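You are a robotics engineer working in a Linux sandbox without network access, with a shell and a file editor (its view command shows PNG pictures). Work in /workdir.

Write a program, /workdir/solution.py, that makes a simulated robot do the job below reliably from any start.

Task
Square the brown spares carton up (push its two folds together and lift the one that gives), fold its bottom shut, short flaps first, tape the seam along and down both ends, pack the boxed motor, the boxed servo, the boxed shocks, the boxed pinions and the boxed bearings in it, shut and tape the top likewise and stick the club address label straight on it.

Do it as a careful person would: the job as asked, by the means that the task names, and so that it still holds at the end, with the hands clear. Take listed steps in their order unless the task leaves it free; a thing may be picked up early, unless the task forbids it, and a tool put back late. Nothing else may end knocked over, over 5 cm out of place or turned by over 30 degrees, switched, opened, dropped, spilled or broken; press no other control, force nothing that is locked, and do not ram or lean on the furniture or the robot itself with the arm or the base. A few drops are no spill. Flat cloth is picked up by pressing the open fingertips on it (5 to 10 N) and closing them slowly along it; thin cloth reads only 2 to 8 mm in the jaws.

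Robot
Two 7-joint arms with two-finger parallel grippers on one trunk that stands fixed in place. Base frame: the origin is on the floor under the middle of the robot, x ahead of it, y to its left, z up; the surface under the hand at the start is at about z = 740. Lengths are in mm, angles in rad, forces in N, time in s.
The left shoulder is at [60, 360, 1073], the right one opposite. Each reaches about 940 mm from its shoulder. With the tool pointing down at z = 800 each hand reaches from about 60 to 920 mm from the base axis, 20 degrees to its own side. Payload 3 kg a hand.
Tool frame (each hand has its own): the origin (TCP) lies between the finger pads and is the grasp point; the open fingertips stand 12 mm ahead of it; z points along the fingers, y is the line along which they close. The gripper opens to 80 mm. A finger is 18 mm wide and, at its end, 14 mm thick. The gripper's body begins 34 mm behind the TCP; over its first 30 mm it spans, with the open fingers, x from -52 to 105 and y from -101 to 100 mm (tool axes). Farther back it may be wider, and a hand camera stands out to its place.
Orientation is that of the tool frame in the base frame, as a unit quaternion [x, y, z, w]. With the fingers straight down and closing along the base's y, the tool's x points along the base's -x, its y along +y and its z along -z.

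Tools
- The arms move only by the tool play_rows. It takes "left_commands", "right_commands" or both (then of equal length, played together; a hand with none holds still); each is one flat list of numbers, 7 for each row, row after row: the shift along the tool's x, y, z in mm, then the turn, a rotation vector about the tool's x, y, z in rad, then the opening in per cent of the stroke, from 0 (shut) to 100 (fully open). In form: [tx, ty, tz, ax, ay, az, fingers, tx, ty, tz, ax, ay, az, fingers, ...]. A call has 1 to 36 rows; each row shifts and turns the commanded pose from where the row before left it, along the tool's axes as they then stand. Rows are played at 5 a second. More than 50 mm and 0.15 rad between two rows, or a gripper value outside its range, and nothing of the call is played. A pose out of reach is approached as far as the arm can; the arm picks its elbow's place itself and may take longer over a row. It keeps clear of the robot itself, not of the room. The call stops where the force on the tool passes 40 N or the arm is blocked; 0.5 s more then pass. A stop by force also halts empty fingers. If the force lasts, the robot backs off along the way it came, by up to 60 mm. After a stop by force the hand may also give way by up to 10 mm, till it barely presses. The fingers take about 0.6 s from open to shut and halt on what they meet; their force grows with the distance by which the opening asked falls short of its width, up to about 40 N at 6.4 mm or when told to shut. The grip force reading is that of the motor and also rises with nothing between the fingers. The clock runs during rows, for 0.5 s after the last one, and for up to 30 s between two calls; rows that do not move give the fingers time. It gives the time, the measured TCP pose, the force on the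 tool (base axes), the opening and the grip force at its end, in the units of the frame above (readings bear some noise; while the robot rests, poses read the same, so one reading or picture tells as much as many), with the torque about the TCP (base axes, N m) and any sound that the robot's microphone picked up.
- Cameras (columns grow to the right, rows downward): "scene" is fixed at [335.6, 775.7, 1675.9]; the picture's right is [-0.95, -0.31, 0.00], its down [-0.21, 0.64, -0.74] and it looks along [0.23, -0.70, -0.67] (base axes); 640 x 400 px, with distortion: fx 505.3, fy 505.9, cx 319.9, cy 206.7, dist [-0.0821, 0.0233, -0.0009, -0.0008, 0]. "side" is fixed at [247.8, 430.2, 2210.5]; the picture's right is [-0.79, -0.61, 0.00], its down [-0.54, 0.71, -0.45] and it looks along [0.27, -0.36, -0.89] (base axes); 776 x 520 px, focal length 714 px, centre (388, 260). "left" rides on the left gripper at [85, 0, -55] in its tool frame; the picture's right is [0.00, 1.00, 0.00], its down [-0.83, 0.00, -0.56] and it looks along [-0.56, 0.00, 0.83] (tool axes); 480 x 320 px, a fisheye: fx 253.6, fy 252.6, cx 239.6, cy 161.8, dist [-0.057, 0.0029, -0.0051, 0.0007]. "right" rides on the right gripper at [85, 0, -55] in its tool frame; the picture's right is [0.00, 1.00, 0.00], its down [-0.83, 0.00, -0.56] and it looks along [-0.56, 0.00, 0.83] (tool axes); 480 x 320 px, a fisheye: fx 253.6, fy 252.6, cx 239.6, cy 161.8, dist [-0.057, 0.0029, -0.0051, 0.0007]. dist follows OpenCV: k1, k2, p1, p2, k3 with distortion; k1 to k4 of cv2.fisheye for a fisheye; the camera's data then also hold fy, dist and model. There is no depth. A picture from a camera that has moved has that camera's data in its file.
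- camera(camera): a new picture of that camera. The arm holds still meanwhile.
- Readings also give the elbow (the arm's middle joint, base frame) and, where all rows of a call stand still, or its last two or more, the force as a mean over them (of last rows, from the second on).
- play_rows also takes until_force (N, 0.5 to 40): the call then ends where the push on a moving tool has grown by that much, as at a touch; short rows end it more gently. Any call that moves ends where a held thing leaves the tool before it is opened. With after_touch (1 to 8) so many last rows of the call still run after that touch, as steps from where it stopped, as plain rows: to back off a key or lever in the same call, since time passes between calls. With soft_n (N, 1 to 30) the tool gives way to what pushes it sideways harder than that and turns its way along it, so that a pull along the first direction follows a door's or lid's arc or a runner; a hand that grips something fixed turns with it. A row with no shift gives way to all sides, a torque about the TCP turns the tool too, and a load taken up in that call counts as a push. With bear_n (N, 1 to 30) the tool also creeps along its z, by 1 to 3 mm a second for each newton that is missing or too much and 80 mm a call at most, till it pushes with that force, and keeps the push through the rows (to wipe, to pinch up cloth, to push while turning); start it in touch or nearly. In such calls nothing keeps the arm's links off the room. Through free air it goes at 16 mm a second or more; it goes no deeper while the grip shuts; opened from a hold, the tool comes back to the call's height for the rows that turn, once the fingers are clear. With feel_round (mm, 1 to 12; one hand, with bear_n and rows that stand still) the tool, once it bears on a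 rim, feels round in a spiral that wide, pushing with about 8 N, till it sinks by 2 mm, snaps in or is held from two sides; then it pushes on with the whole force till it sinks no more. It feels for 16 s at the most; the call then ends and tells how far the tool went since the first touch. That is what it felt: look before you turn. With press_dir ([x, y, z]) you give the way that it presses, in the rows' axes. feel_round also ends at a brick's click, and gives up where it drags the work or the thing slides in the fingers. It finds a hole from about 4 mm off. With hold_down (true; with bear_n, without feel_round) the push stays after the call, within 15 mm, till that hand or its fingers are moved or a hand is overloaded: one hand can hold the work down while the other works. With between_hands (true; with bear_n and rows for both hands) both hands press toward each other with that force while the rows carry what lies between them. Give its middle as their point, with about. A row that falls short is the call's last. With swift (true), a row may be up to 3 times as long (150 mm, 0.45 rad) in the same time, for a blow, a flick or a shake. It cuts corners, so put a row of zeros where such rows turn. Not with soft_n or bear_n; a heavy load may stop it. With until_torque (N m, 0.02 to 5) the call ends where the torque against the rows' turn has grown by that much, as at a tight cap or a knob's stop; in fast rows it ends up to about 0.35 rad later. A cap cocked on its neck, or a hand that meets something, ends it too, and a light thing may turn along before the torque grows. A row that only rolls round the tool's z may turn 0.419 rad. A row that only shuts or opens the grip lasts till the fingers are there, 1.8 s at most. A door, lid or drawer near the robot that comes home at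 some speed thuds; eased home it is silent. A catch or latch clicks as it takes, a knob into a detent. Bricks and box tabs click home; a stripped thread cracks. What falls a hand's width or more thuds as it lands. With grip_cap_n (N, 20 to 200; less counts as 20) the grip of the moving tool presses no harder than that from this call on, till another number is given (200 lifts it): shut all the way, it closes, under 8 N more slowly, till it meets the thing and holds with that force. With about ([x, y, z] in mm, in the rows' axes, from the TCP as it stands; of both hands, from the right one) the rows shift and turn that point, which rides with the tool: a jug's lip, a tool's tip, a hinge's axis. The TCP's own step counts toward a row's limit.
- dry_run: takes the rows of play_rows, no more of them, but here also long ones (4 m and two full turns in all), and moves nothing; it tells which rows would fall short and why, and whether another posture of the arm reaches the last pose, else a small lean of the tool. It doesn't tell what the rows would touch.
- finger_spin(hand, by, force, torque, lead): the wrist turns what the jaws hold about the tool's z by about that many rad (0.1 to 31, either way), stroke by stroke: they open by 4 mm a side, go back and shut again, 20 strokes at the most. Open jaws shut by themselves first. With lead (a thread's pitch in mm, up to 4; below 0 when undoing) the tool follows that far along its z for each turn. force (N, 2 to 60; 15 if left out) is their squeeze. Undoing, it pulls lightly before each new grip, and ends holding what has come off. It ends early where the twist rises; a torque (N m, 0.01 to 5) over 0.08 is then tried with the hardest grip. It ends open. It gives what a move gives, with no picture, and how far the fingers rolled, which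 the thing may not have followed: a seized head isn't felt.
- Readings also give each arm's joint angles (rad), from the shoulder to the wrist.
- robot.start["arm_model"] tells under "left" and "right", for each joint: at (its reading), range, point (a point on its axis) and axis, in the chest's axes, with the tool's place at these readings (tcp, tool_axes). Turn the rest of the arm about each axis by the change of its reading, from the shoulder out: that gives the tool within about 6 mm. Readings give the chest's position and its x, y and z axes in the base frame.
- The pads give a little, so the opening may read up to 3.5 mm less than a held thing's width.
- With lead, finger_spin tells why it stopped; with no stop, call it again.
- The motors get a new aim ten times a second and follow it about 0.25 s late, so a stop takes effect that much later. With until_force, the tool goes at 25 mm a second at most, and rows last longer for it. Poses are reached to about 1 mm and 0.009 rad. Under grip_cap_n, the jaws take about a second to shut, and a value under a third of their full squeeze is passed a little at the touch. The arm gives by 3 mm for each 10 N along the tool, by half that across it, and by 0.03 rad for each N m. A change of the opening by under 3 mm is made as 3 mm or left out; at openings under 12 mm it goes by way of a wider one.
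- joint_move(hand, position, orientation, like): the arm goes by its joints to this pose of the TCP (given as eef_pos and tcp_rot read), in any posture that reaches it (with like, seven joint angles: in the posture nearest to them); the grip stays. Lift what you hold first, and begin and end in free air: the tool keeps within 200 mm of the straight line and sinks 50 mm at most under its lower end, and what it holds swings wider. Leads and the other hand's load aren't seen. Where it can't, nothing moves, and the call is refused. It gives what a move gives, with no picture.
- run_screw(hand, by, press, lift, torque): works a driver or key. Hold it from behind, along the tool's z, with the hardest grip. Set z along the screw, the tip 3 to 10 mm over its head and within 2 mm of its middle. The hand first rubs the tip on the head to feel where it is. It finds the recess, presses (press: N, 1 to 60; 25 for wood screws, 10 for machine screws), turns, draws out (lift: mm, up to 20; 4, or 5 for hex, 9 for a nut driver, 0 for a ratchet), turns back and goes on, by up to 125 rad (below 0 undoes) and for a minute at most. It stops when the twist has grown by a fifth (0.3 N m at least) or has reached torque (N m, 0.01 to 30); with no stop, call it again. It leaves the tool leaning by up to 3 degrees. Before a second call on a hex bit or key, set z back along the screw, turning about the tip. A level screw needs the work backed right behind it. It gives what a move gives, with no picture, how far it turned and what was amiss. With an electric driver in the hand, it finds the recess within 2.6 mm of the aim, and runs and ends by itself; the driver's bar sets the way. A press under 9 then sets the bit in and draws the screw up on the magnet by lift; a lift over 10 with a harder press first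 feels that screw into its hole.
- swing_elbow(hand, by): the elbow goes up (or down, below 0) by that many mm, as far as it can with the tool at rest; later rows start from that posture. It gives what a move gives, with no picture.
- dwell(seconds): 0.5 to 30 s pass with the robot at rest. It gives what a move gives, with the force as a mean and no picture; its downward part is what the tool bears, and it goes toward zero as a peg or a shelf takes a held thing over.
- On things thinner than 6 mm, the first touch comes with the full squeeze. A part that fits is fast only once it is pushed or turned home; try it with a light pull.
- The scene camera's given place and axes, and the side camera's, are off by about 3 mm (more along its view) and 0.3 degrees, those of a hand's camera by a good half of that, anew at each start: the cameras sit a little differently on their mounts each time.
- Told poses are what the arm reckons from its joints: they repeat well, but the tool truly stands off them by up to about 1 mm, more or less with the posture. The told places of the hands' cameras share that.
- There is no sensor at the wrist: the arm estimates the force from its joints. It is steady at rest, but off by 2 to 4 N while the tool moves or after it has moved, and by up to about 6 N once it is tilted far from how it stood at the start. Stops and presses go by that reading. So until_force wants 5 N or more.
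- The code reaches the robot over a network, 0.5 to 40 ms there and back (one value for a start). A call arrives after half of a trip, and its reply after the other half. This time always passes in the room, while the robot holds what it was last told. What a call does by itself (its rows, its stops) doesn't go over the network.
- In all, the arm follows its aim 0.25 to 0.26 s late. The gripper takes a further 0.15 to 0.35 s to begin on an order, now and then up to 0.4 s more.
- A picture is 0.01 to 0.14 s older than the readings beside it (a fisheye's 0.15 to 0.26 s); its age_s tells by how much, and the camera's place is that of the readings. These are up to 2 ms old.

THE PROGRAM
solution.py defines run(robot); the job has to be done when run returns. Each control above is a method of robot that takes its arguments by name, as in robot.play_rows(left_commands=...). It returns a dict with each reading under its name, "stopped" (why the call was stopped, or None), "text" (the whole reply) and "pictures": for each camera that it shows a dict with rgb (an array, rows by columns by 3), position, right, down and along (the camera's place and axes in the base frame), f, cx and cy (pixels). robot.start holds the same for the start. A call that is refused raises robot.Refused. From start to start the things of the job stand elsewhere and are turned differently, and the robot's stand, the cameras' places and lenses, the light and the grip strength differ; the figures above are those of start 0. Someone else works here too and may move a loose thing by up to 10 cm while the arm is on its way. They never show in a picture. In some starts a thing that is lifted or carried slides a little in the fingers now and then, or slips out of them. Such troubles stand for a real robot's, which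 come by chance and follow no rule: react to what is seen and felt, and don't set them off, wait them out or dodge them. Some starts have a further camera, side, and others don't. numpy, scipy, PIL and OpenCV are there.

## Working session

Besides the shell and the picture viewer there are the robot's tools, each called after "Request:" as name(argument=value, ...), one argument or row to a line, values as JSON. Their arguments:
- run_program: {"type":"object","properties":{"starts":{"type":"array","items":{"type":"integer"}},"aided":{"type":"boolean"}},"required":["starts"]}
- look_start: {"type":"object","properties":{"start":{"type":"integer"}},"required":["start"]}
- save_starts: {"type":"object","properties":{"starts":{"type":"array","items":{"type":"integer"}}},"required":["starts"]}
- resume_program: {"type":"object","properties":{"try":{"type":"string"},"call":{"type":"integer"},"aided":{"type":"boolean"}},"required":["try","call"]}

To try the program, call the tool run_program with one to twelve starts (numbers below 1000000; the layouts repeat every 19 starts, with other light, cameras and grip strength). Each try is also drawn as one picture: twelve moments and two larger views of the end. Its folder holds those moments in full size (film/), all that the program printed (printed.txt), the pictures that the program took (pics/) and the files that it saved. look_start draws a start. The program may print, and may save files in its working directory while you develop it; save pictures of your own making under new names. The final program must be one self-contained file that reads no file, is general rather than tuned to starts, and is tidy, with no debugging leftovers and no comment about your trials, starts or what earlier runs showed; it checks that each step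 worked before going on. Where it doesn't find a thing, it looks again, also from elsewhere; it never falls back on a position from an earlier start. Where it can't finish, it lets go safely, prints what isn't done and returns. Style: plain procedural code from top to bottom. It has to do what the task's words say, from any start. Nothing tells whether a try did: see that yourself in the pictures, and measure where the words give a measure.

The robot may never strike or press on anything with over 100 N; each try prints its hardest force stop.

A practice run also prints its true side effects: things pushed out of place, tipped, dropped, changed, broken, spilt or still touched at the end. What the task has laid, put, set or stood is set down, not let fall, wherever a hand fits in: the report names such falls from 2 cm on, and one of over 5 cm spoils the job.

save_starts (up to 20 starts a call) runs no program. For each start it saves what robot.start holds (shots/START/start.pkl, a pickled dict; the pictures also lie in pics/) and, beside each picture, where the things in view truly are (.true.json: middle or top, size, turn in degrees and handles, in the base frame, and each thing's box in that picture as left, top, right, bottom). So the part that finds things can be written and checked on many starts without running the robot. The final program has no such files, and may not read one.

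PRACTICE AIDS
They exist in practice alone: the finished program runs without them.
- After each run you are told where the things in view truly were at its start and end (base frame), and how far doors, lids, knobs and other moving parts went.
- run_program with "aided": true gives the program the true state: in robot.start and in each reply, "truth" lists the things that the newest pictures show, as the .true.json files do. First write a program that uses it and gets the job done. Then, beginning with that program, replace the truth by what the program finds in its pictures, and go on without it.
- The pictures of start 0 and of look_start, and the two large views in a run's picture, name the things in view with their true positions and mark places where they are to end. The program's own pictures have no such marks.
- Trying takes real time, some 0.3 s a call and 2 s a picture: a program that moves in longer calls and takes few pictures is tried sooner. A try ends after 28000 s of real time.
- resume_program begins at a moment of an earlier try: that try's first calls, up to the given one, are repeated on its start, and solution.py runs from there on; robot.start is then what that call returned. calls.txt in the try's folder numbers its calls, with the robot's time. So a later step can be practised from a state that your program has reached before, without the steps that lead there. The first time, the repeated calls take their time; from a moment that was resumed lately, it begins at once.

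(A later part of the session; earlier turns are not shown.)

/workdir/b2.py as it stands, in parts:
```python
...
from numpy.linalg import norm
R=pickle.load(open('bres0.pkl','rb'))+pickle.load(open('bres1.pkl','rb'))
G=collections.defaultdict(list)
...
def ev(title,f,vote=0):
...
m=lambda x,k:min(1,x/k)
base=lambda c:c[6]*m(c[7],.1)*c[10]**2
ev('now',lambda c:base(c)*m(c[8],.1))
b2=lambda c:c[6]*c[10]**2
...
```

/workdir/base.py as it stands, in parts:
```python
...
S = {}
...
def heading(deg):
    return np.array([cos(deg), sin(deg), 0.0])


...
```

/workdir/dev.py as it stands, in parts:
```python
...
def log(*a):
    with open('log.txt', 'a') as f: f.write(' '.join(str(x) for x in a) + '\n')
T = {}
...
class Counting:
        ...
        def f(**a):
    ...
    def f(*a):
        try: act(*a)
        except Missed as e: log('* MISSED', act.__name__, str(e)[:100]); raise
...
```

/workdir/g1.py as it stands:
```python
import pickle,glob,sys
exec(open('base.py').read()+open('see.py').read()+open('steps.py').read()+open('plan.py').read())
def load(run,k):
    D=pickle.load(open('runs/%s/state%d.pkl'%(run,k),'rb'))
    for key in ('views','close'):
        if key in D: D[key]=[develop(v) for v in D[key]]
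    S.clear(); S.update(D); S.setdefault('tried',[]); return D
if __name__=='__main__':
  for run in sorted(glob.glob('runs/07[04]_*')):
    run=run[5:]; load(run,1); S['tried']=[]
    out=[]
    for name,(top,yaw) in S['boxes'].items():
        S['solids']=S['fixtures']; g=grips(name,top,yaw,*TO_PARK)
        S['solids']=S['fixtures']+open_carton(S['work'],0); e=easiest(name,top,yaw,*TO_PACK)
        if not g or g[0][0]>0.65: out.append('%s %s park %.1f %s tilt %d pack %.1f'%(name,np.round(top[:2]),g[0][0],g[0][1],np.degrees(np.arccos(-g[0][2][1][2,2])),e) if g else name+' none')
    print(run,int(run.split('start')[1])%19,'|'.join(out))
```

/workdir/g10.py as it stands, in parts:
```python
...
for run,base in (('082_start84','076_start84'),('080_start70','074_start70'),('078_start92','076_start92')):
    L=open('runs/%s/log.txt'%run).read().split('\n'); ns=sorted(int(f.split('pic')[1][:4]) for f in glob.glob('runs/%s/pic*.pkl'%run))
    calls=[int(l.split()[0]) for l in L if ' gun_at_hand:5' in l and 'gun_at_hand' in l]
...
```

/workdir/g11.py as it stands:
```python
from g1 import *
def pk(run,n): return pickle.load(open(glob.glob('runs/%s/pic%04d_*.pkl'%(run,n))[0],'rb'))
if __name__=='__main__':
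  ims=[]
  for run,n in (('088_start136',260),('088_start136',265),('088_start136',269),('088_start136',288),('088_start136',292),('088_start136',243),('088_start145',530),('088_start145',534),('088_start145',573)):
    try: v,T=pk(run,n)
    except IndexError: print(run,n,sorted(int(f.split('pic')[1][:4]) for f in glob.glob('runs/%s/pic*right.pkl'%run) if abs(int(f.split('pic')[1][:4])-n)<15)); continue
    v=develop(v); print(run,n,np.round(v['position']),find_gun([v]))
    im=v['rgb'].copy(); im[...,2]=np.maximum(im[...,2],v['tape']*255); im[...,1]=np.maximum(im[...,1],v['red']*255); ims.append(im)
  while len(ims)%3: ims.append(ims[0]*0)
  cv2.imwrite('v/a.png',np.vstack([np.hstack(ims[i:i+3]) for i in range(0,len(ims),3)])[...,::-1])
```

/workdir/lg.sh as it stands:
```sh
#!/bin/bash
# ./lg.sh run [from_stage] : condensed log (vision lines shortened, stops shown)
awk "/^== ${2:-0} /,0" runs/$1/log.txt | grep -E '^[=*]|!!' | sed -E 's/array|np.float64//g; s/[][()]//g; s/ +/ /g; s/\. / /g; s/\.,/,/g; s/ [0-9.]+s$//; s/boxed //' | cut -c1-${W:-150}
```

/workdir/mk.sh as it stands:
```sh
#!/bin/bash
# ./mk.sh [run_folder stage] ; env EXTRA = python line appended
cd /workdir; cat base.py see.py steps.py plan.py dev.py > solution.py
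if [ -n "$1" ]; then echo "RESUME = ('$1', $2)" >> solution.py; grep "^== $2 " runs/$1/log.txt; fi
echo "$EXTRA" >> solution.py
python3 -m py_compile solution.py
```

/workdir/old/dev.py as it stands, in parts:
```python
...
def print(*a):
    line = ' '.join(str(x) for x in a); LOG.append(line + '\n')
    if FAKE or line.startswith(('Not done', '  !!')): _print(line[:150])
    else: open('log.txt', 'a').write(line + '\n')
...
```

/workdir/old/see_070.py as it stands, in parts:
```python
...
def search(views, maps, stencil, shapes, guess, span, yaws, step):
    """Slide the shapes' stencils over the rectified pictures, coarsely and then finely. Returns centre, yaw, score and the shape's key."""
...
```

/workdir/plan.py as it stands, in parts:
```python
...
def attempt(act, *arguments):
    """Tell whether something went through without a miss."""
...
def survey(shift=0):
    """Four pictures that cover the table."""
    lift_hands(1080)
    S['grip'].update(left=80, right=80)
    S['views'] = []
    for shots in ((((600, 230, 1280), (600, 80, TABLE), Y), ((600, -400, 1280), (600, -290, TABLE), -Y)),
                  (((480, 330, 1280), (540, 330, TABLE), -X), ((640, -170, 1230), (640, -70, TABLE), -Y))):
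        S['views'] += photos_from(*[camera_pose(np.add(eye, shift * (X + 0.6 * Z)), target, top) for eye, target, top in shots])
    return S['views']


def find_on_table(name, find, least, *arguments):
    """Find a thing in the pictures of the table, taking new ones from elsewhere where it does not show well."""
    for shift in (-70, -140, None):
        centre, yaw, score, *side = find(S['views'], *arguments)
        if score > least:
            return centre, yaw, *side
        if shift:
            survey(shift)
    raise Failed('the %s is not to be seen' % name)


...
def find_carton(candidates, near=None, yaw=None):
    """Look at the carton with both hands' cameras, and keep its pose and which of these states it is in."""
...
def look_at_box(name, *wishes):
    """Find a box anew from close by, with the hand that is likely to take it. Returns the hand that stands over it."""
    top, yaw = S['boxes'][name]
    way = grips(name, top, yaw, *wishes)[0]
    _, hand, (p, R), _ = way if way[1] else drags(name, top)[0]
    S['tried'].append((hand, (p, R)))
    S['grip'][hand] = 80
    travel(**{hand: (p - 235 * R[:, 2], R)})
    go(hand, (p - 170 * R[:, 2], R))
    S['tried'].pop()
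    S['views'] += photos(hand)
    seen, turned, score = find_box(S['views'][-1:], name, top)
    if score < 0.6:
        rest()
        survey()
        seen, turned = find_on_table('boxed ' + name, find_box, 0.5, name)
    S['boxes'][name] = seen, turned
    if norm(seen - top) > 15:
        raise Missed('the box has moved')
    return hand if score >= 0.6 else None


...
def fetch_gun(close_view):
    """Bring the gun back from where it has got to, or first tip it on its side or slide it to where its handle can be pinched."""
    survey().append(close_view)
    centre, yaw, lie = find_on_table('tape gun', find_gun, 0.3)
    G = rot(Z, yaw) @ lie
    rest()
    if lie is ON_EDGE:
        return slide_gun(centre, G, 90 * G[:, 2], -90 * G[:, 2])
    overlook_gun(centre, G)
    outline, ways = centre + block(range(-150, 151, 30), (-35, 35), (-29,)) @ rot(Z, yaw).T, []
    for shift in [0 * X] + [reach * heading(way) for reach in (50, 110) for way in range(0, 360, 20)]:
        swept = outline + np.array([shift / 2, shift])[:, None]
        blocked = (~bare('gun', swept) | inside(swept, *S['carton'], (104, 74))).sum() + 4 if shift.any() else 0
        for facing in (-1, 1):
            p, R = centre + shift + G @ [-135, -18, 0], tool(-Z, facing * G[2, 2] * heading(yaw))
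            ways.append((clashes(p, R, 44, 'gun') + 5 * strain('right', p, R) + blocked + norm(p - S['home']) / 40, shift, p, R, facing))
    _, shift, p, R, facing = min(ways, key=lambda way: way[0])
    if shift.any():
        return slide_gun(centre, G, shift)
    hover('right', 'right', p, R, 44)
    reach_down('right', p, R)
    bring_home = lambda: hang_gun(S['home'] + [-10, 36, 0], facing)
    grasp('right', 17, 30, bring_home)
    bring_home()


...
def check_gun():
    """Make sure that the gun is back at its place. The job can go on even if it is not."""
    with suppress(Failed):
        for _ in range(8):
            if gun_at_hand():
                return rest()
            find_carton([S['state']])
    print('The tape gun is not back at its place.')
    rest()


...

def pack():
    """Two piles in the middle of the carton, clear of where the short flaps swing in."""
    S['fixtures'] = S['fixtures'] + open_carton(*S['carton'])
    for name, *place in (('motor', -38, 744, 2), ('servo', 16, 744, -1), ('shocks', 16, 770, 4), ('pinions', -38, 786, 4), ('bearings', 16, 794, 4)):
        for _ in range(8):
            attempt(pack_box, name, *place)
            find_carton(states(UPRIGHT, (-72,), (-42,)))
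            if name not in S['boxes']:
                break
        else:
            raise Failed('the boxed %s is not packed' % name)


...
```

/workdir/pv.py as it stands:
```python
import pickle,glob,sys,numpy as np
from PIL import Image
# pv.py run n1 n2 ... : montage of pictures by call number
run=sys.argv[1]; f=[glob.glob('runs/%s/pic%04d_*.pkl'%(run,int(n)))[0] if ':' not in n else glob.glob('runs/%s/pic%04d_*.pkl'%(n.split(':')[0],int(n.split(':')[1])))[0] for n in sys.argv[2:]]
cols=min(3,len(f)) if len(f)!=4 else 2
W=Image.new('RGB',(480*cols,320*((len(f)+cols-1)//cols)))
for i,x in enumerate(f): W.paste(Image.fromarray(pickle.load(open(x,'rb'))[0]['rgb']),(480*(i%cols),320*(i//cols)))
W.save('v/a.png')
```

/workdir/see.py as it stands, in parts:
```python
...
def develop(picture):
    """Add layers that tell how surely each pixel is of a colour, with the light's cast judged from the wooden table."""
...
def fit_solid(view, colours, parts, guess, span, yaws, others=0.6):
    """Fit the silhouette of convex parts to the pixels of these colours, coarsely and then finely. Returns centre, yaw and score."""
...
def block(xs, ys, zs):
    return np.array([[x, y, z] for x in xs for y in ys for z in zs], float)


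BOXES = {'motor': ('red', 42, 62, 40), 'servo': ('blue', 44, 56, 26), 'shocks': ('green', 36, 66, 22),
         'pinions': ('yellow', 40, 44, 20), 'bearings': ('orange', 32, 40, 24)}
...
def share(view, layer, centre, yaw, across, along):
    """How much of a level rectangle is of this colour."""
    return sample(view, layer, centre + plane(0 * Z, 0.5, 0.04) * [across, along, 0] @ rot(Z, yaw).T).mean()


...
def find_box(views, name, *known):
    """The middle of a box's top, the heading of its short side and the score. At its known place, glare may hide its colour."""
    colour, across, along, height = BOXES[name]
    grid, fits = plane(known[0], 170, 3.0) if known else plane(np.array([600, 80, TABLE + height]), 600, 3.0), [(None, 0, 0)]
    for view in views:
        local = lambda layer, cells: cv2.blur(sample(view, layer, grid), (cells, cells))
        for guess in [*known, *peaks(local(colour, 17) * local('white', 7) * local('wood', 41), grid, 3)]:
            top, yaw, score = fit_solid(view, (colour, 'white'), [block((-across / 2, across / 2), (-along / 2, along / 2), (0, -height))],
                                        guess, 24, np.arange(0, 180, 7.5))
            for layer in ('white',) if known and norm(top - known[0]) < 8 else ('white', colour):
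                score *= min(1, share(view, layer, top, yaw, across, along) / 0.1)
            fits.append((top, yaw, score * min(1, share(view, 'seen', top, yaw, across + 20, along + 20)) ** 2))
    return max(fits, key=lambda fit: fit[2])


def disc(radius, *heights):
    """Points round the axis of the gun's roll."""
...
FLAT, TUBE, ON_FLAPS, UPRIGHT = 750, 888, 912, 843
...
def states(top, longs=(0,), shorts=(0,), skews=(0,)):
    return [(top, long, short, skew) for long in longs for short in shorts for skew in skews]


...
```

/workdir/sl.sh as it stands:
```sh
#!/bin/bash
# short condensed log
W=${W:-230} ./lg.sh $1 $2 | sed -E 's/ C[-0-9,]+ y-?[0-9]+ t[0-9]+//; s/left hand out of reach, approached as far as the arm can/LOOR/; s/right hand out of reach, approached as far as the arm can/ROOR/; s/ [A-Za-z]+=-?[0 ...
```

```bash
cd /workdir; cat > b5.py <<'E'
from g11 import *
R=pickle.load(open('bres0.pkl','rb'))+pickle.load(open('bres1.pkl','rb'))
import sys
cv2.setNumThreads(1)
out=[]; cache={}
for r in R:
    if r[6]*min(1,r[8]/.1)<0.3: continue
    key=r[0],r[2]
    if key not in cache:
        if len(cache)>8: cache.clear()
        cache[key]=develop(pk(r[0],(4,5,8,9)[r[2]])[0])
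    view=cache[key]; colour, across, along, height = BOXES[r[1]]
    top, yaw, score = fit_solid(view, (colour, 'white'), [block((-across / 2, across / 2), (-along / 2, along / 2), (0, -height))], r[4], 2, np.arange(0, 180, 7.5))
    F=[]
    for off in (6,9):
        F.append(min(max(share(view,'wood',top+(half+off)*heading(yaw+t)-d*Z,yaw+t,4,24) for d in (0,height)) for t,half in zip(range(0,360,90),(across/2,along/2)*2)))
    out.append(r+tuple(F))
pickle.dump(out,open('bres.pkl','wb'))
E
python3 b5.py; python3 - <<'E'
s=open('/workdir/b2.py').read()
s=s.replace("R=pickle.load(open('bres0.pkl','rb'))+pickle.load(open('bres1.pkl','rb'))","R=pickle.load(open('bres.pkl','rb'))")
s=s[:s.index("ev('now'")]+'''
ev('free6',lambda c:base(c)*m(c[8],.1)*(.6+.4*c[13]))
ev('free9',lambda c:base(c)*m(c[8],.1)*(.6+.4*c[14]))
ev('free9 .7',lambda c:base(c)*m(c[8],.1)*(.65+.35*m(c[14],.8)))
ev('free9 .7 vote',lambda c:base(c)*m(c[8],.1)*(.65+.35*m(c[14],.8)),.3)
for n in ('motor','servo','shocks','pinions','bearings'):
    A=np.array([r[6:] for r in R if r[1]==n and r[5] and r[10]>.99]); print(n,np.percentile(A[:,[7,8]],[2,10,50,90],axis=0).round(2).T.tolist())
'''
exec(s)
E
```

```text
47 surveys
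free6 min true 0.32 max false 0.52
   0.39 0.45 ('074_start68', 'bearings') [551. 668.] 0
   0.32 0.31 ('074_start75', 'bearings') [469. 102.] 0
   0.70 0.46 ('074_start68', 'motor') [597. 163.] 1
   0.70 0.46 ('088_start133', 'motor') [656. 317.] 1
   0.59 0.35 ('076_start77', 'bearings') [544. 126.] 2
free9 min true 0.35 max false 0.52
   0.45 0.45 ('074_start68', 'bearings') [551. 668.] 0
   0.35 0.31 ('074_start75', 'bearings') [469. 102.] 0
   0.59 0.35 ('076_start77', 'bearings') [544. 126.] 2
   0.60 0.35 ('088_start150', 'bearings') [554.  93.] 0
   0.54 0.27 ('076_start81', 'bearings') [ 879. -327.] 0
free9 .7 min true 0.38 max false 0.54
   0.46 0.45 ('074_start68', 'bearings') [551. 668.] 0
   0.38 0.33 ('074_start75', 'bearings') [469. 102.] 0
   0.73 0.50 ('076_start86', 'bearings') [713. 266.] 2
   0.62 0.38 ('076_start77', 'bearings') [544. 126.] 2
   0.54 0.30 ('076_start81', 'bearings') [ 879. -327.] 0
free9 .7 vote min true 0.38 max false 0.68
   0.38 0.33 ('074_start75', 'bearings') [469. 102.] 0
   0.57 0.45 ('074_start68', 'bearings') [551. 668.] 0
   0.63 0.47 ('076_start93', 'bearings') [549.  92.] 0
   0.68 0.35 ('088_start151', 'bearings') [ 690. -342.] 1
   0.81 0.48 ('088_start150', 'bearings') [554.  93.] 0
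motor [[0.0, 0.29, 0.81, 0.95], [0.0, 0.72, 1.0, 1.0]]
servo [[0.01, 0.4, 0.88, 0.99], [0.0, 0.67, 1.0, 1.0]]
shocks [[0.01, 0.89, 0.99, 1.0], [0.02, 0.89, 1.0, 1.0]]
pinions [[0.79, 0.96, 1.0, 1.0], [0.63, 1.0, 1.0, 1.0]]
bearings [[0.01, 0.38, 0.96, 1.0], [0.07, 0.63, 1.0, 1.0]]
```

```bash
cd /workdir; python3 - <<'E'
s=open('see.py').read()
def rep(a,b):
    global s
    assert s.count(a)==1,(s.count(a),a)
    s=s.replace(a,b)
a=s[s.index("            for layer in ('white',) if known"):s.index("    return max(fits, key=lambda fit: fit[2])\n\n\ndef disc")]
rep(a,'''            score *= min(1, share(view, 'white', top, yaw, across, along) / 0.1) * share(view, 'seen', top, yaw, across + 20, along + 20) ** 2
            if not known or norm(top - known[0]) > 8:
                sides = [(top + (size / 2 + 9) * heading(yaw + 90 * k), yaw + 90 * k) for k, size in enumerate((across, along) * 2)]
                alone = min(max(share(view, 'wood', spot - down * Z, way, 4, 24) for down in (0, height)) for spot, way in sides)
                score *= min(1, share(view, colour, top, yaw, across, along) / 0.1) * min(1, 0.65 + 0.45 * alone)
            fits.append((top, yaw, score))
''')
rep('''"""The middle of a box's top, the heading of its short side and the score. At its known place, glare may hide its colour."""''',
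'''"""The middle of a box's top, the heading of its short side and the score. At a new place, it must show its colour and table all round."""''')
open('see.py','w').write(s)
s=open('plan.py').read()
rep("""    S['views'] = []
""","""    S['views'] = S['views'] if shift else []
""")
rep('''    """Four pictures that cover the table."""''','''    """Four pictures that cover the table; or four more, from a shifted place."""''')
rep("""    for shift in (-70, -140, None):
        centre, yaw, score, *side = find(S['views'], *arguments)
        if score > least:
""","""    for shift in (-70, -140, None):
        centre, yaw, score, *side = find(S['views'], *arguments)
        if score > (least if shift else 0.7 * least):
""")
s=s.replace("find_box, 0.5, name","find_box, 0.55, name")
rep("find_gun, 0.3)","find_gun, 0.4)")
open('plan.py','w').write(s)
E
./mk.sh
```

```text
(no output)
```

```bash
cd /workdir; C=160 ./sl.sh 088_start134 | grep -v '^\* carton\|tape share' | head -60; f=$(grep '^== 10' runs/088_start134/log.txt | awk '{print $7}'); ls runs/088_start134/pic0[34]* | tail -22 | tr '\n' ' '
```

```text
== 0 find the things call 0 07:25:09
* motor 547 88 174 0.88 err 5, 1, -4
* servo 446 -72 19 0.85 err -1, -1, 0
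* shocks 625 129 172 0.89 err 1, -3, 1
* pinions 630 53 1 0.72 err 4, 2, -2
* bearings 707 92 56 0.77 err 4, -3, -12
* red tape gun 676 -448 10 0.9 1, err None
* club address label 819 107 21 0.84 err -2, 1, 0
== 1 make room call 10 07:28:04
* servo 447 -70 19 0.92 err 0, 1, 0
* hover pick left 447 -70 758 tilt 14 cam 19 clash 1
* motor 542 87 -2 0.91 err 0, -0, 0
* hover pick left 542 87 770 tilt 0 cam 88 clash 1
* pinions 626 51 2 0.86 err -0, 0, 0
* hover pick left 626 51 758 tilt 14 cam 92 clash 0
* shocks 626 132 172 0.94 err 2, 0, 1
* hover pick left 626 132 758 tilt 28 cam -8 clash 1
 70 look_at_box:7 L-1,0,2 w74.7 R-2,0,1 w80.1 !! ROOR: row 14 row 14: the arm would meet the other arm; short by 23.0 mm and 0.07 rad
* MISSED park out of reach
 75 look_at_box:7 L-2,2,1 w79.8 R-1,-1,0 w80.1 !! ROOR: row 11 row 11: the arm would meet the other arm; short by 7.0 mm and 0.017 rad
* MISSED park out of reach
* bearings 704 94 69 0.84 err 1, -1, 1
* hover pick left 704 94 758 tilt 14 cam 159 clash 0
== 2 square the carton up call 94 07:31:24
 115 squeeze:3 L0,1,1 w47.7 R0,0,1 w47.7 !! stopped in row 4 left hand: FORCE 40 N 
* MISSED square_up stopped in row 4 left hand: FORCE 40 N 
== 3 stand it bottom up call 149 07:33:15
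== 4 open the bottom flaps call 174 07:34:24
== 5 fold the bottom call 185 07:34:53
== 6 tape the bottom call 213 07:36:36
* red tape gun 674 -450 10 0.92 1, err -0, -2, 0
* red tape gun 678 -452 10 0.93 1, err -0, -2, 0
== 7 turn the carton over call 298 07:39:58
== 8 open the top flaps call 312 07:40:42
== 9 pack the boxes call 340 07:41:53
* motor 461 166 90 0.93 err 0, -1, 0
* hover pick left 461 166 778 tilt 0 cam 90 clash 0
* servo 371 78 0 0.92 err 0, 1, 0
* hover pick left 371 78 767 tilt 0 cam 0 clash 0
* shocks 435 356 0 0.91 err 1, -1, 0
* hover pick left 435 356 758 tilt 0 cam 180 clash 0
* pinions 441 266 137 0.75 err -0, -1, 2
* hover pick left 441 266 758 tilt 0 cam 137 clash 0
* bearings 421 467 135 0.82 err -0, -0, 0
* hover pick left 421 467 760 tilt 0 cam 135 clash 0
== 10 fold the top call 440 07:44:36
== 11 tape the top call 469 07:45:46
* red tape gun 678 -453 10 0.93 1, err -0, -3, 0
* red tape gun 680 -455 10 0.93 1, err -1, -3, 0
== 12 stick the label on call 550 07:48:22
* club address label 821 106 21 0.81 err -0, -0, 0
runs/088_start134/pic0339_right.pkl runs/088_start134/pic0344_left.pkl runs/088_start134/pic0358_left.pkl runs/088_start134/pic0359_right.pkl runs/088_start134/pic0364_left.pkl runs/088_start134/pic0378_left.pkl runs/088_start134/pic0379_right.pkl runs/088_start134/pic0384_left.pkl runs/088_start134/pic0398_left.pkl runs/088_start134/pic0399_right.pkl runs/088_start134/pic0404_left.pkl runs/088_start134/pic0418_left.pkl runs/088_start134/pic0419_right.pkl runs/088_start134/pic0424_left.pkl runs/088_start134/pic0438_left.pkl runs/088_start134/pic0439_right.pkl runs/088_start134/pic0454_left.pkl runs/088_start134/pic0455_right.pkl runs/088_start134/pic0467_left.pkl runs/088_start134/pic0468_right.pkl runs/088_start134/pic0472_right.pkl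 runs/088_start134/pic0487_right.pkl 
```

```bash
cd /workdir; python3 pv.py 088_start134 398 438 439; grep -v '^   q' runs/088_start134/log.txt | awk '/^== 2/,/^== 3/' | cut -c1-150 | head -45
```

```text
== 2 square the carton up call 94  07:31:24
 95 lift_hands:3 L-1,3,-2 w40.8 R1,-1,1 w80.1 C[635,-105,742] y-107 t0 
 96 f:1 L-1,2,0 w79.8 R0,-1,1 w80.1 C[635,-105,742] y-107 t0 rw=2 
 97 photos_from:5 L-1,2,1 w79.8 R0,-1,1 w80.1 C[635,-105,742] y-107 t0 rw=2 
* carton [ 615. -171.  750.] -108.0 14.97 (750, 0, 0, 0) err (array([0., 1., 0.]), np.float64(-1.0)) 1.3s
 100 rest:6 L0,3,-1 w79.8 R-1,0,1 w80.1 rw=2 
 101 slide_flat:5 L0,1,0 w20.1 R1,0,0 w19.8 rw=2 
 102 slide_flat:6 L-1,1,0 w20.1 R0,-2,1 w19.8 rw=2 
 103 slide_flat:7 L-4,2,12 w20.4 R-5,-3,16 w19.8 rw=2 
 104 slide_flat:8 L2,3,10 w19.8 R-8,-3,16 w19.5 rw=2 
 105 slide_flat:9 L-1,2,-2 w20.1 R0,-1,0 w19.8 rw=2 
 106 lift_hands:3 L-1,2,0 w20.1 R0,-2,1 w19.8 rw=2 
 107 f:1 L0,1,0 w79.8 R-1,0,1 w79.5 rw=2 
 108 photos_from:5 L0,1,0 w79.8 R-1,0,1 w79.5 rw=2 
* carton [ 543. -194.  750.] -89.5 16.71 (750, 0, 0, 0) err (array([-72., -22.,   0.]), np.float64(17.5)) 1.1s
 111 rest:6 L0,0,-1 w79.8 R1,0,1 w79.5 rw=2 
 112 around:2 L-1,2,0 w47.7 R0,-1,1 w47.7 rw=2 
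 113 square_up:19 L0,2,1 w47.7 R0,-1,0 w47.7 rw=2 
 114 square_up:20 L1,-1,3 w47.4 R1,-1,3 w47.7 rw=2 
 115 squeeze:3 L0,1,1 w47.7 R0,0,1 w47.7 rw=2 !! stopped in row 4 (left hand): the force on the tool passed its limit at 40 N (the readings are from a
* MISSED square_up stopped in row 4 (left hand): the force on the tool passed its limit at 40 N (the readings are from 
 116 retrace:4 L-1,1,-1 w47.7 R1,0,1 w47.7 rw=2 
 117 draw_back:6 L-1,1,-1 w47.7 R1,0,2 w47.7 rw=2 
 118 draw_back:8 L0,2,-1 w47.7 R1,0,0 w47.7 rw=2 
 119 lift_hands:3 L0,0,0 w47.7 R-1,-3,1 w47.7 rw=2 
 120 rest:6 L0,2,0 w79.8 R0,-1,1 w79.5 rw=2 
 121 f:1 L0,3,-1 w79.8 R0,0,1 w79.5 rw=2 
 122 photos_from:5 L0,3,-1 w79.8 R0,0,1 w79.5 rw=2 
* carton [ 542. -194.  750.] -89.5 17.68 (750, 0, 0, 0) err (array([1., 0., 0.]), np.float64(-0.5)) 1.8s
 125 rest:6 L1,1,0 w79.8 R0,1,2 w79.5 C[540,-124,742] y-89 t0 rw=2 
 126 f:1 L-1,1,0 w79.8 R0,-1,1 w79.5 C[540,-124,742] y-89 t0 rw=2 
 127 photos_from:5 L-1,1,0 w79.8 R0,-1,2 w79.5 C[540,-124,742] y-89 t0 rw=2 
* carton [ 542. -195.  750.] -89.5 16.44 (750, 0, 0, 0) err (array([ 1., -1.,  0.]), np.float64(-0.5)) 1.1s
 130 rest:6 L-2,0,-2 w79.8 R0,-1,-1 w79.5 rw=2 
 131 around:2 L-1,1,-1 w47.7 R0,-2,0 w47.7 rw=2 
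 132 square_up:19 L-1,2,0 w47.7 R0,-1,2 w47.7 rw=2 
 133 square_up:20 L0,2,0 w47.7 R0,-2,2 w47.7 rw=2 
 134 squeeze:3 L-1,15,2 w47.7 R0,-14,1 w47.7 rw=2 
 135 square_up:23 L0,14,1 w47.7 R0,-13,1 w47.7 rw=21 
 136 square_up:23 L0,0,0 w47.7 R-4,-2,22 w47.7 rw=99 
 137 square_up:24 L-2,-1,1 w47.7 R-4,-2,22 w47.7 rw=99 
 138 square_up:25 L-1,-2,1 w47.7 R1,-1,4 w47.7 rw=134 
 139 square_up:26 L-1,-2,1 w47.7 R1,-1,4 w47.7 rw=134 
 140 square_up:27 L-1,-2,1 w47.7 R1,1,2 w47.7 rw=122 
 141 square_up:28 L-1,-2,1 w47.7 R-1,0,3 w47.7 rw=94 
```

View /workdir/v/a.png

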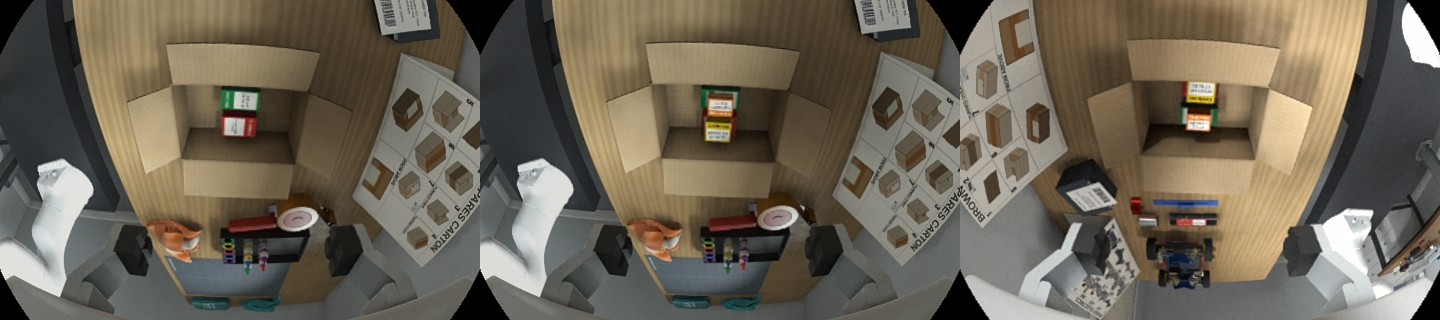

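```bash
cd /workdir; cat > p1.py <<'E'
from g11 import *
import re
rows={n:([],[]) for n in BOXES}
for run in sorted(glob.glob('runs/08[678]_*')+glob.glob('runs/076_*')):
    run=run[5:]; L=open('runs/%s/log.txt'%run).read()
    if '== 10' not in L or '== 9' not in L: continue
    load(run,9); top,yaw=S['carton']
    seg=L[L.index('== 9'):L.index('== 10')]
    if 'MISSED' in seg: continue
    a,b=[int(re.search(r'== %d .* call (\d+)'%k,L).group(1)) for k in (9,10)]
    ns=sorted(int(f.split('pic')[1][:4]) for f in glob.glob('runs/%s/pic*.pkl'%run)); ns=[n for n in ns if a-4<=n<=b]
    pairs=[n for n in ns if n+1 in ns]
    if len(pairs)!=6: continue
    V=[[develop(pk(run,m)[0]) for m in (n,n+1)] for n in pairs]
    for v in sum(V,[]): v['o2']=v['orange']*cv2.dilate(np.float32(cv2.blur(v['white'],(3,3))>0.5),np.ones((15,15)))
    for k,name in enumerate(BOXES):
        for j in (0,1): rows[name][j].append([max(share(v,l,top,yaw,190,130) for v in V[k+j]) for l in (BOXES[name][0],'white','o2')])
for n,(a,b) in rows.items(): print(n,len(a),'before',np.percentile(a,[50,90,100],axis=0).round(3).T.tolist(),'\n   after',np.percentile(b,[0,10,50],axis=0).round(3).T.tolist(),'\n   diff',np.percentile(np.subtract(b,a),[0,10,50],axis=0).round(3).T.tolist())
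E
python3 p1.py
```

```text
motor 16 before [[0.0, 0.0, 0.001], [0.0, 0.0, 0.0], [0.0, 0.0, 0.0]] 
   after [[0.084, 0.088, 0.091], [0.025, 0.027, 0.031], [0.008, 0.009, 0.012]] 
   diff [[0.084, 0.088, 0.091], [0.025, 0.027, 0.031], [0.008, 0.009, 0.012]]
servo 16 before [[0.0, 0.0, 0.0], [0.031, 0.037, 0.039], [0.012, 0.018, 0.019]] 
   after [[0.031, 0.033, 0.035], [0.054, 0.054, 0.06], [0.008, 0.01, 0.014]] 
   diff [[0.031, 0.033, 0.035], [0.022, 0.025, 0.03], [-0.005, -0.001, 0.002]]
shocks 16 before [[0.0, 0.0, 0.0], [0.06, 0.068, 0.068], [0.014, 0.019, 0.02]] 
   after [[0.044, 0.052, 0.059], [0.063, 0.065, 0.069], [0.007, 0.009, 0.013]] 
   diff [[0.044, 0.052, 0.059], [0.002, 0.003, 0.008], [-0.003, -0.003, -0.001]]
pinions 16 before [[0.002, 0.008, 0.011], [0.069, 0.076, 0.076], [0.013, 0.02, 0.024]] 
   after [[0.028, 0.033, 0.039], [0.054, 0.056, 0.059], [0.005, 0.007, 0.01]] 
   diff [[0.025, 0.028, 0.036], [-0.019, -0.016, -0.01], [-0.013, -0.01, -0.004]]
bearings 16 before [[0.061, 0.084, 0.101], [0.059, 0.063, 0.065], [0.01, 0.013, 0.014]] 
   after [[0.071, 0.079, 0.105], [0.034, 0.036, 0.043], [0.034, 0.035, 0.037]] 
   diff [[0.025, 0.034, 0.048], [-0.021, -0.021, -0.017], [0.021, 0.023, 0.029]]
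```

```bash
cd /workdir; python3 - <<'E'
s=open('plan.py').read()
def rep(a,b):
    global s
    assert s.count(a)==1,(s.count(a),a)
    s=s.replace(a,b)
rep('''        for _ in range(8):
            attempt(pack_box, name, *place)
            find_carton(states(UPRIGHT, (-72,), (-42,)))
            if name not in S['boxes']:
                break
''','''        before = shows_in_carton(BOXES[name][0])
        for _ in range(8):
            attempt(pack_box, name, *place)
            find_carton(states(UPRIGHT, (-72,), (-42,)))
            if shows_in_carton(BOXES[name][0]) > before + 0.015:
                S['boxes'].pop(name, None)
            if name not in S['boxes']:
                break
''')
rep('''def pack():
    """Two piles in the middle of the carton, clear of where the short flaps swing in."""''','''def shows_in_carton(colour):
    return max(share(view, colour, *S['carton'], 190, 130) for view in S['close'])


def pack():
    """Two piles in the middle of the carton, clear of where the short flaps swing in. A box that slips into it stays there."""''')
open('plan.py','w').write(s)
E
./mk.sh
```

```text
(no output)
```

Request:
run_program(
  starts=[136,148,152,154,156,158,159,160,161,162,164,166],
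  aided=true,
)

```text
start 136: the program ran to its end; ended at 1779 s after 909 calls; force stops 2, the hardest at 40 N; side effects: boxed motor was let fall 2 cm into its place; boxed servo was let fall 4 cm into its place; picture: runs/089_start136/film.png
truly, at the start (base frame, mm): brown spares carton middle [704.0, -37.0, 742.0], turned -72.0 degrees; boxed motor middle [558.0, 111.0, 760.0], turned -130.0 degrees; brown spares carton inside top [662.0, -51.0, 813.0], turned -72.0 degrees; boxed servo middle [643.0, 198.0, 753.0], turned -155.0 degrees; boxed shocks middle [727.0, 207.0, 751.0], turned -70.0 degrees; boxed pinions middle [810.0, 234.0, 750.0], turned -40.0 degrees; boxed bearings middle [758.0, 112.0, 752.0], turned 106.0 degrees; club address label middle [931.0, 237.0, 815.0], turned -117.0 degrees; brown spares carton back bottom flap middle [665.0, -197.0, 751.0], turned to 0.0 degrees (shut 90.0, open 0.0); brown spares carton front bottom flap middle [622.0, -64.0, 742.0], turned to 0.0 degrees (shut 90.0, open 0.0); brown spares carton left bottom flap middle [616.0, -34.0, 748.0], turned to 0.0 degrees (shut 90.0, open 0.0); brown spares carton back wall middle [747.0, -170.0, 751.0], turned to 178.0 degrees (shut 90.0, open 0.0); brown spares carton left wall middle [695.0, -9.0, 748.0], turned to 2.0 degrees (shut 90.0, open 0.0); rear left buggy wheel middle [633.0, 465.0, 802.0], turned to -0.0 degrees (shut 0.0, open 360.0); long stick pack middle [678.0, 369.0, 752.0], turned 0.0 degrees; blue battery strap middle [698.0, 305.0, 747.0], turned 0.0 degrees
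truly, at the end (base frame, mm): brown spares carton middle [557.0, -149.0, 792.0], turned 178.0 degrees; boxed motor middle [558.0, -115.0, 765.0], turned -93.0 degrees; brown spares carton inside top [560.0, -77.0, 748.0], turned 178.0 degrees; boxed servo middle [558.0, -60.0, 756.0], turned 88.0 degrees; boxed shocks middle [558.0, -62.0, 780.0], turned -92.0 degrees; boxed pinions middle [557.0, -117.0, 795.0], turned -3.0 degrees; boxed bearings middle [558.0, -63.0, 803.0], turned 177.0 degrees; club address label middle [560.0, -52.0, 845.0], turned -92.0 degrees; brown spares carton front top flap middle [559.0, -113.0, 843.0], turned to 90.3 degrees (shut 90.0, open 0.0); orange towel middle [457.0, -509.0, 760.0], its own corners [[472.0, -516.0, 743.0], [547.0, -444.0, 743.0], [494.0, -435.0, 775.0], [480.0, -663.0, 759.0]], 29% lying open; brown spares carton back top flap middle [559.0, -41.0, 843.0], turned to 90.3 degrees (shut 90.0, open 0.0); brown spares carton back wall middle [560.0, -5.0, 792.0], turned to 91.2 degrees (shut 90.0, open 0.0); brown spares carton right top flap middle [493.0, -74.0, 839.0], turned to 89.9 degrees (shut 90.0, open 0.0); yellow capped oil middle [687.0, -484.0, 791.0], turned -91.0 degrees; brown spares carton left top flap middle [625.0, -80.0, 839.0], turned to 89.9 degrees (shut 90.0, open 0.0); rear left buggy wheel middle [633.0, 465.0, 802.0], turned to -0.0 degrees (shut 0.0, open 360.0)
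truly, parts that move: brown spares carton back bottom flap turns from 90 (shut) to 0 (open) degrees: 0 at the start, -92.9 to 90.4 on the way, 90 at the end; brown spares carton front bottom flap turns from 90 (shut) to 0 (open) degrees: 0 at the start, -93.8 to 90.4 on the way, 90 at the end; brown spares carton left bottom flap turns from 90 (shut) to 0 (open) degrees: 0 at the start, 0 to 144.8 on the way, 89.7 at the end; brown spares carton back wall turns from 90 (shut) to 0 (open) degrees: 178 at the start, 46.2 to 178 on the way, 91.2 at the end; brown spares carton left wall turns from 90 (shut) to 0 (open) degrees: 2 at the start, 2 to 133.8 on the way, 88.8 at the end; rear left buggy wheel turns from 0 (shut) to 360 (open) degrees: -0 at the start, -0 to -0 on the way, -0 at the end; brown spares carton back top flap turns from 90 (shut) to 0 (open) degrees: 0 at the start, -119.3 to 90.4 on the way, 90.3 at the end; brown spares carton left top flap turns from 90 (shut) to 0 (open) degrees: 0 at the start, -83.6 to 144.4 on the way, 89.9 at the end

start 148: the program ran to its end; ended at 1106 s after 590 calls; force stops 0; side effects: boxed motor was let fall 2 cm into its place; picture: runs/089_start148/film.png
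truly, at the start (base frame, mm): boxed motor middle [652.0, 113.0, 760.0], turned -123.0 degrees; brown spares carton inside top [514.0, 4.0, 813.0], turned 163.0 degrees; boxed servo middle [551.0, 191.0, 753.0], turned -69.0 degrees; boxed shocks middle [409.0, 191.0, 751.0], turned 15.0 degrees; boxed pinions middle [674.0, -18.0, 750.0], turned 155.0 degrees; boxed bearings middle [706.0, -174.0, 752.0], turned 137.0 degrees; club address label middle [802.0, 149.0, 815.0], turned -92.0 degrees; rear left buggy wheel middle [533.0, 415.0, 802.0], turned to -0.0 degrees (shut 0.0, open 360.0); long stick pack middle [578.0, 319.0, 752.0], turned 0.0 degrees; blue battery strap middle [598.0, 255.0, 747.0], turned 0.0 degrees; brown spares carton left top flap middle [506.0, -126.0, 748.0], turned to 0.0 degrees (shut 90.0, open 0.0); brown spares carton back bottom flap middle [393.0, 85.0, 751.0], turned to 0.0 degrees (shut 90.0, open 0.0); brown spares carton front top flap middle [476.0, -121.0, 742.0], turned to 0.0 degrees (shut 90.0, open 0.0); silver buggy motor middle [712.0, 321.0, 758.0], turned 0.0 degrees; rear right buggy wheel middle [707.0, 415.0, 802.0], turned to -0.0 degrees (shut 0.0, open 360.0); red finned motor clamp middle [732.0, 257.0, 757.0], turned -90.0 degrees
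truly, at the end (base frame, mm): brown spares carton middle [567.0, -142.0, 792.0], turned 177.0 degrees; boxed motor middle [569.0, -109.0, 765.0], turned 87.0 degrees; brown spares carton inside top [572.0, -70.0, 748.0], turned 177.0 degrees; boxed servo middle [570.0, -54.0, 756.0], turned -93.0 degrees; boxed shocks middle [570.0, -53.0, 780.0], turned 87.0 degrees; boxed pinions middle [571.0, -110.0, 795.0], turned 177.0 degrees; boxed bearings middle [572.0, -58.0, 803.0], turned -3.0 degrees; club address label middle [569.0, -43.0, 845.0], turned -94.0 degrees; long stick pack middle [578.0, 319.0, 752.0], turned 0.0 degrees; blue battery strap middle [598.0, 255.0, 747.0], turned 0.0 degrees; brown spares carton back top flap middle [569.0, -34.0, 843.0], turned to 90.2 degrees (shut 90.0, open 0.0); brown spares carton front top flap middle [569.0, -106.0, 843.0], turned to 90.3 degrees (shut 90.0, open 0.0); yellow capped oil middle [586.0, -532.0, 791.0], turned -90.0 degrees; red tape gun middle [654.0, -371.0, 769.0], turned 13.0 degrees; brown spares carton back wall middle [571.0, 2.0, 792.0], turned to 91.8 degrees (shut 90.0, open 0.0); brown spares carton right top flap middle [503.0, -65.0, 839.0], turned to 90.0 degrees (shut 90.0, open 0.0)
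truly, parts that move: rear left buggy wheel turns from 0 (shut) to 360 (open) degrees: -0 at the start, -0 to -0 on the way, -0 at the end; brown spares carton left top flap turns from 90 (shut) to 0 (open) degrees: 0 at the start, -83.7 to 152.4 on the way, 92.1 at the end; brown spares carton back bottom flap turns from 90 (shut) to 0 (open) degrees: 0 at the start, -92.3 to 90.3 on the way, 90 at the end; brown spares carton front top flap turns from 90 (shut) to 0 (open) degrees: 0 at the start, -122.9 to 90.4 on the way, 90.3 at the end; rear right buggy wheel turns from 0 (shut) to 360 (open) degrees: -0 at the start, -0 to -0 on the way, -0 at the end; brown spares carton left wall turns from 90 (shut) to 0 (open) degrees: 2 at the start, 2 to 132.3 on the way, 88.2 at the end; brown spares carton left bottom flap turns from 90 (shut) to 0 (open) degrees: 0 at the start, 0 to 145.8 on the way, 89.7 at the end; brown spares carton front bottom flap turns from 90 (shut) to 0 (open) degrees: 0 at the start, -92.8 to 90.3 on the way, 90 at the end

start 152: the program ran to its end; ended at 898 s after 470 calls; force stops 0; side effects: spare motor box was dropped, not set down; boxed motor was let fall 6 cm into its place; picture: runs/089_start152/film.png
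truly, at the start (base frame, mm): brown spares carton middle [579.0, -102.0, 742.0], turned -98.0 degrees; boxed motor middle [764.0, 147.0, 760.0], turned 52.0 degrees; brown spares carton inside top [535.0, -96.0, 813.0], turned -98.0 degrees; boxed servo middle [583.0, 72.0, 753.0], turned -121.0 degrees; boxed shocks middle [799.0, -30.0, 751.0], turned -124.0 degrees; boxed pinions middle [690.0, 38.0, 750.0], turned 177.0 degrees; boxed bearings middle [499.0, 125.0, 752.0], turned -94.0 degrees; club address label middle [870.0, 179.0, 815.0], turned -86.0 degrees; brown spares carton back wall middle [560.0, -240.0, 751.0], turned to 178.0 degrees (shut 90.0, open 0.0); brown spares carton back bottom flap middle [475.0, -229.0, 751.0], turned to 0.0 degrees (shut 90.0, open 0.0); brown spares carton back top flap middle [646.0, -252.0, 751.0], turned to 0.0 degrees (shut 90.0, open 0.0); brown spares carton front bottom flap middle [493.0, -90.0, 742.0], turned to 0.0 degrees (shut 90.0, open 0.0); brown spares carton left wall middle [583.0, -72.0, 748.0], turned to 2.0 degrees (shut 90.0, open 0.0); brown spares carton left bottom flap middle [501.0, -61.0, 748.0], turned to 0.0 degrees (shut 90.0, open 0.0); brown spares carton front top flap middle [665.0, -113.0, 742.0], turned to 0.0 degrees (shut 90.0, open 0.0); brown spares carton left top flap middle [665.0, -83.0, 748.0], turned to 0.0 degrees (shut 90.0, open 0.0)
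truly, at the end (base frame, mm): brown spares carton middle [561.0, -141.0, 792.0], turned 180.0 degrees; boxed motor middle [485.0, 486.0, 760.0], turned 51.0 degrees; brown spares carton inside top [561.0, -69.0, 748.0], turned 180.0 degrees; boxed servo middle [501.0, 317.0, 753.0], turned -180.0 degrees; boxed shocks middle [418.0, 324.0, 751.0], turned 135.0 degrees; boxed pinions middle [461.0, 235.0, 750.0], turned 135.0 degrees; boxed bearings middle [377.0, 128.0, 752.0], turned 89.0 degrees; club address label middle [870.0, 179.0, 815.0], turned -86.0 degrees; brown spares carton back top flap middle [561.0, 37.0, 854.0], turned to -72.6 degrees (shut 90.0, open 0.0); brown spares carton front top flap middle [561.0, -174.0, 855.0], turned to -71.2 degrees (shut 90.0, open 0.0); rear left buggy wheel middle [584.0, 415.0, 802.0], turned to -4.1 degrees (shut 0.0, open 360.0); brown spares carton right top flap middle [433.0, -69.0, 863.0], turned to -47.9 degrees (shut 90.0, open 0.0); brown spares carton back wall middle [561.0, 3.0, 792.0], turned to 90.2 degrees (shut 90.0, open 0.0); long stick pack middle [628.0, 319.0, 752.0], turned 0.0 degrees; yellow capped oil middle [636.0, -532.0, 791.0], turned -90.0 degrees; blue battery strap middle [648.0, 255.0, 747.0], turned 0.0 degrees
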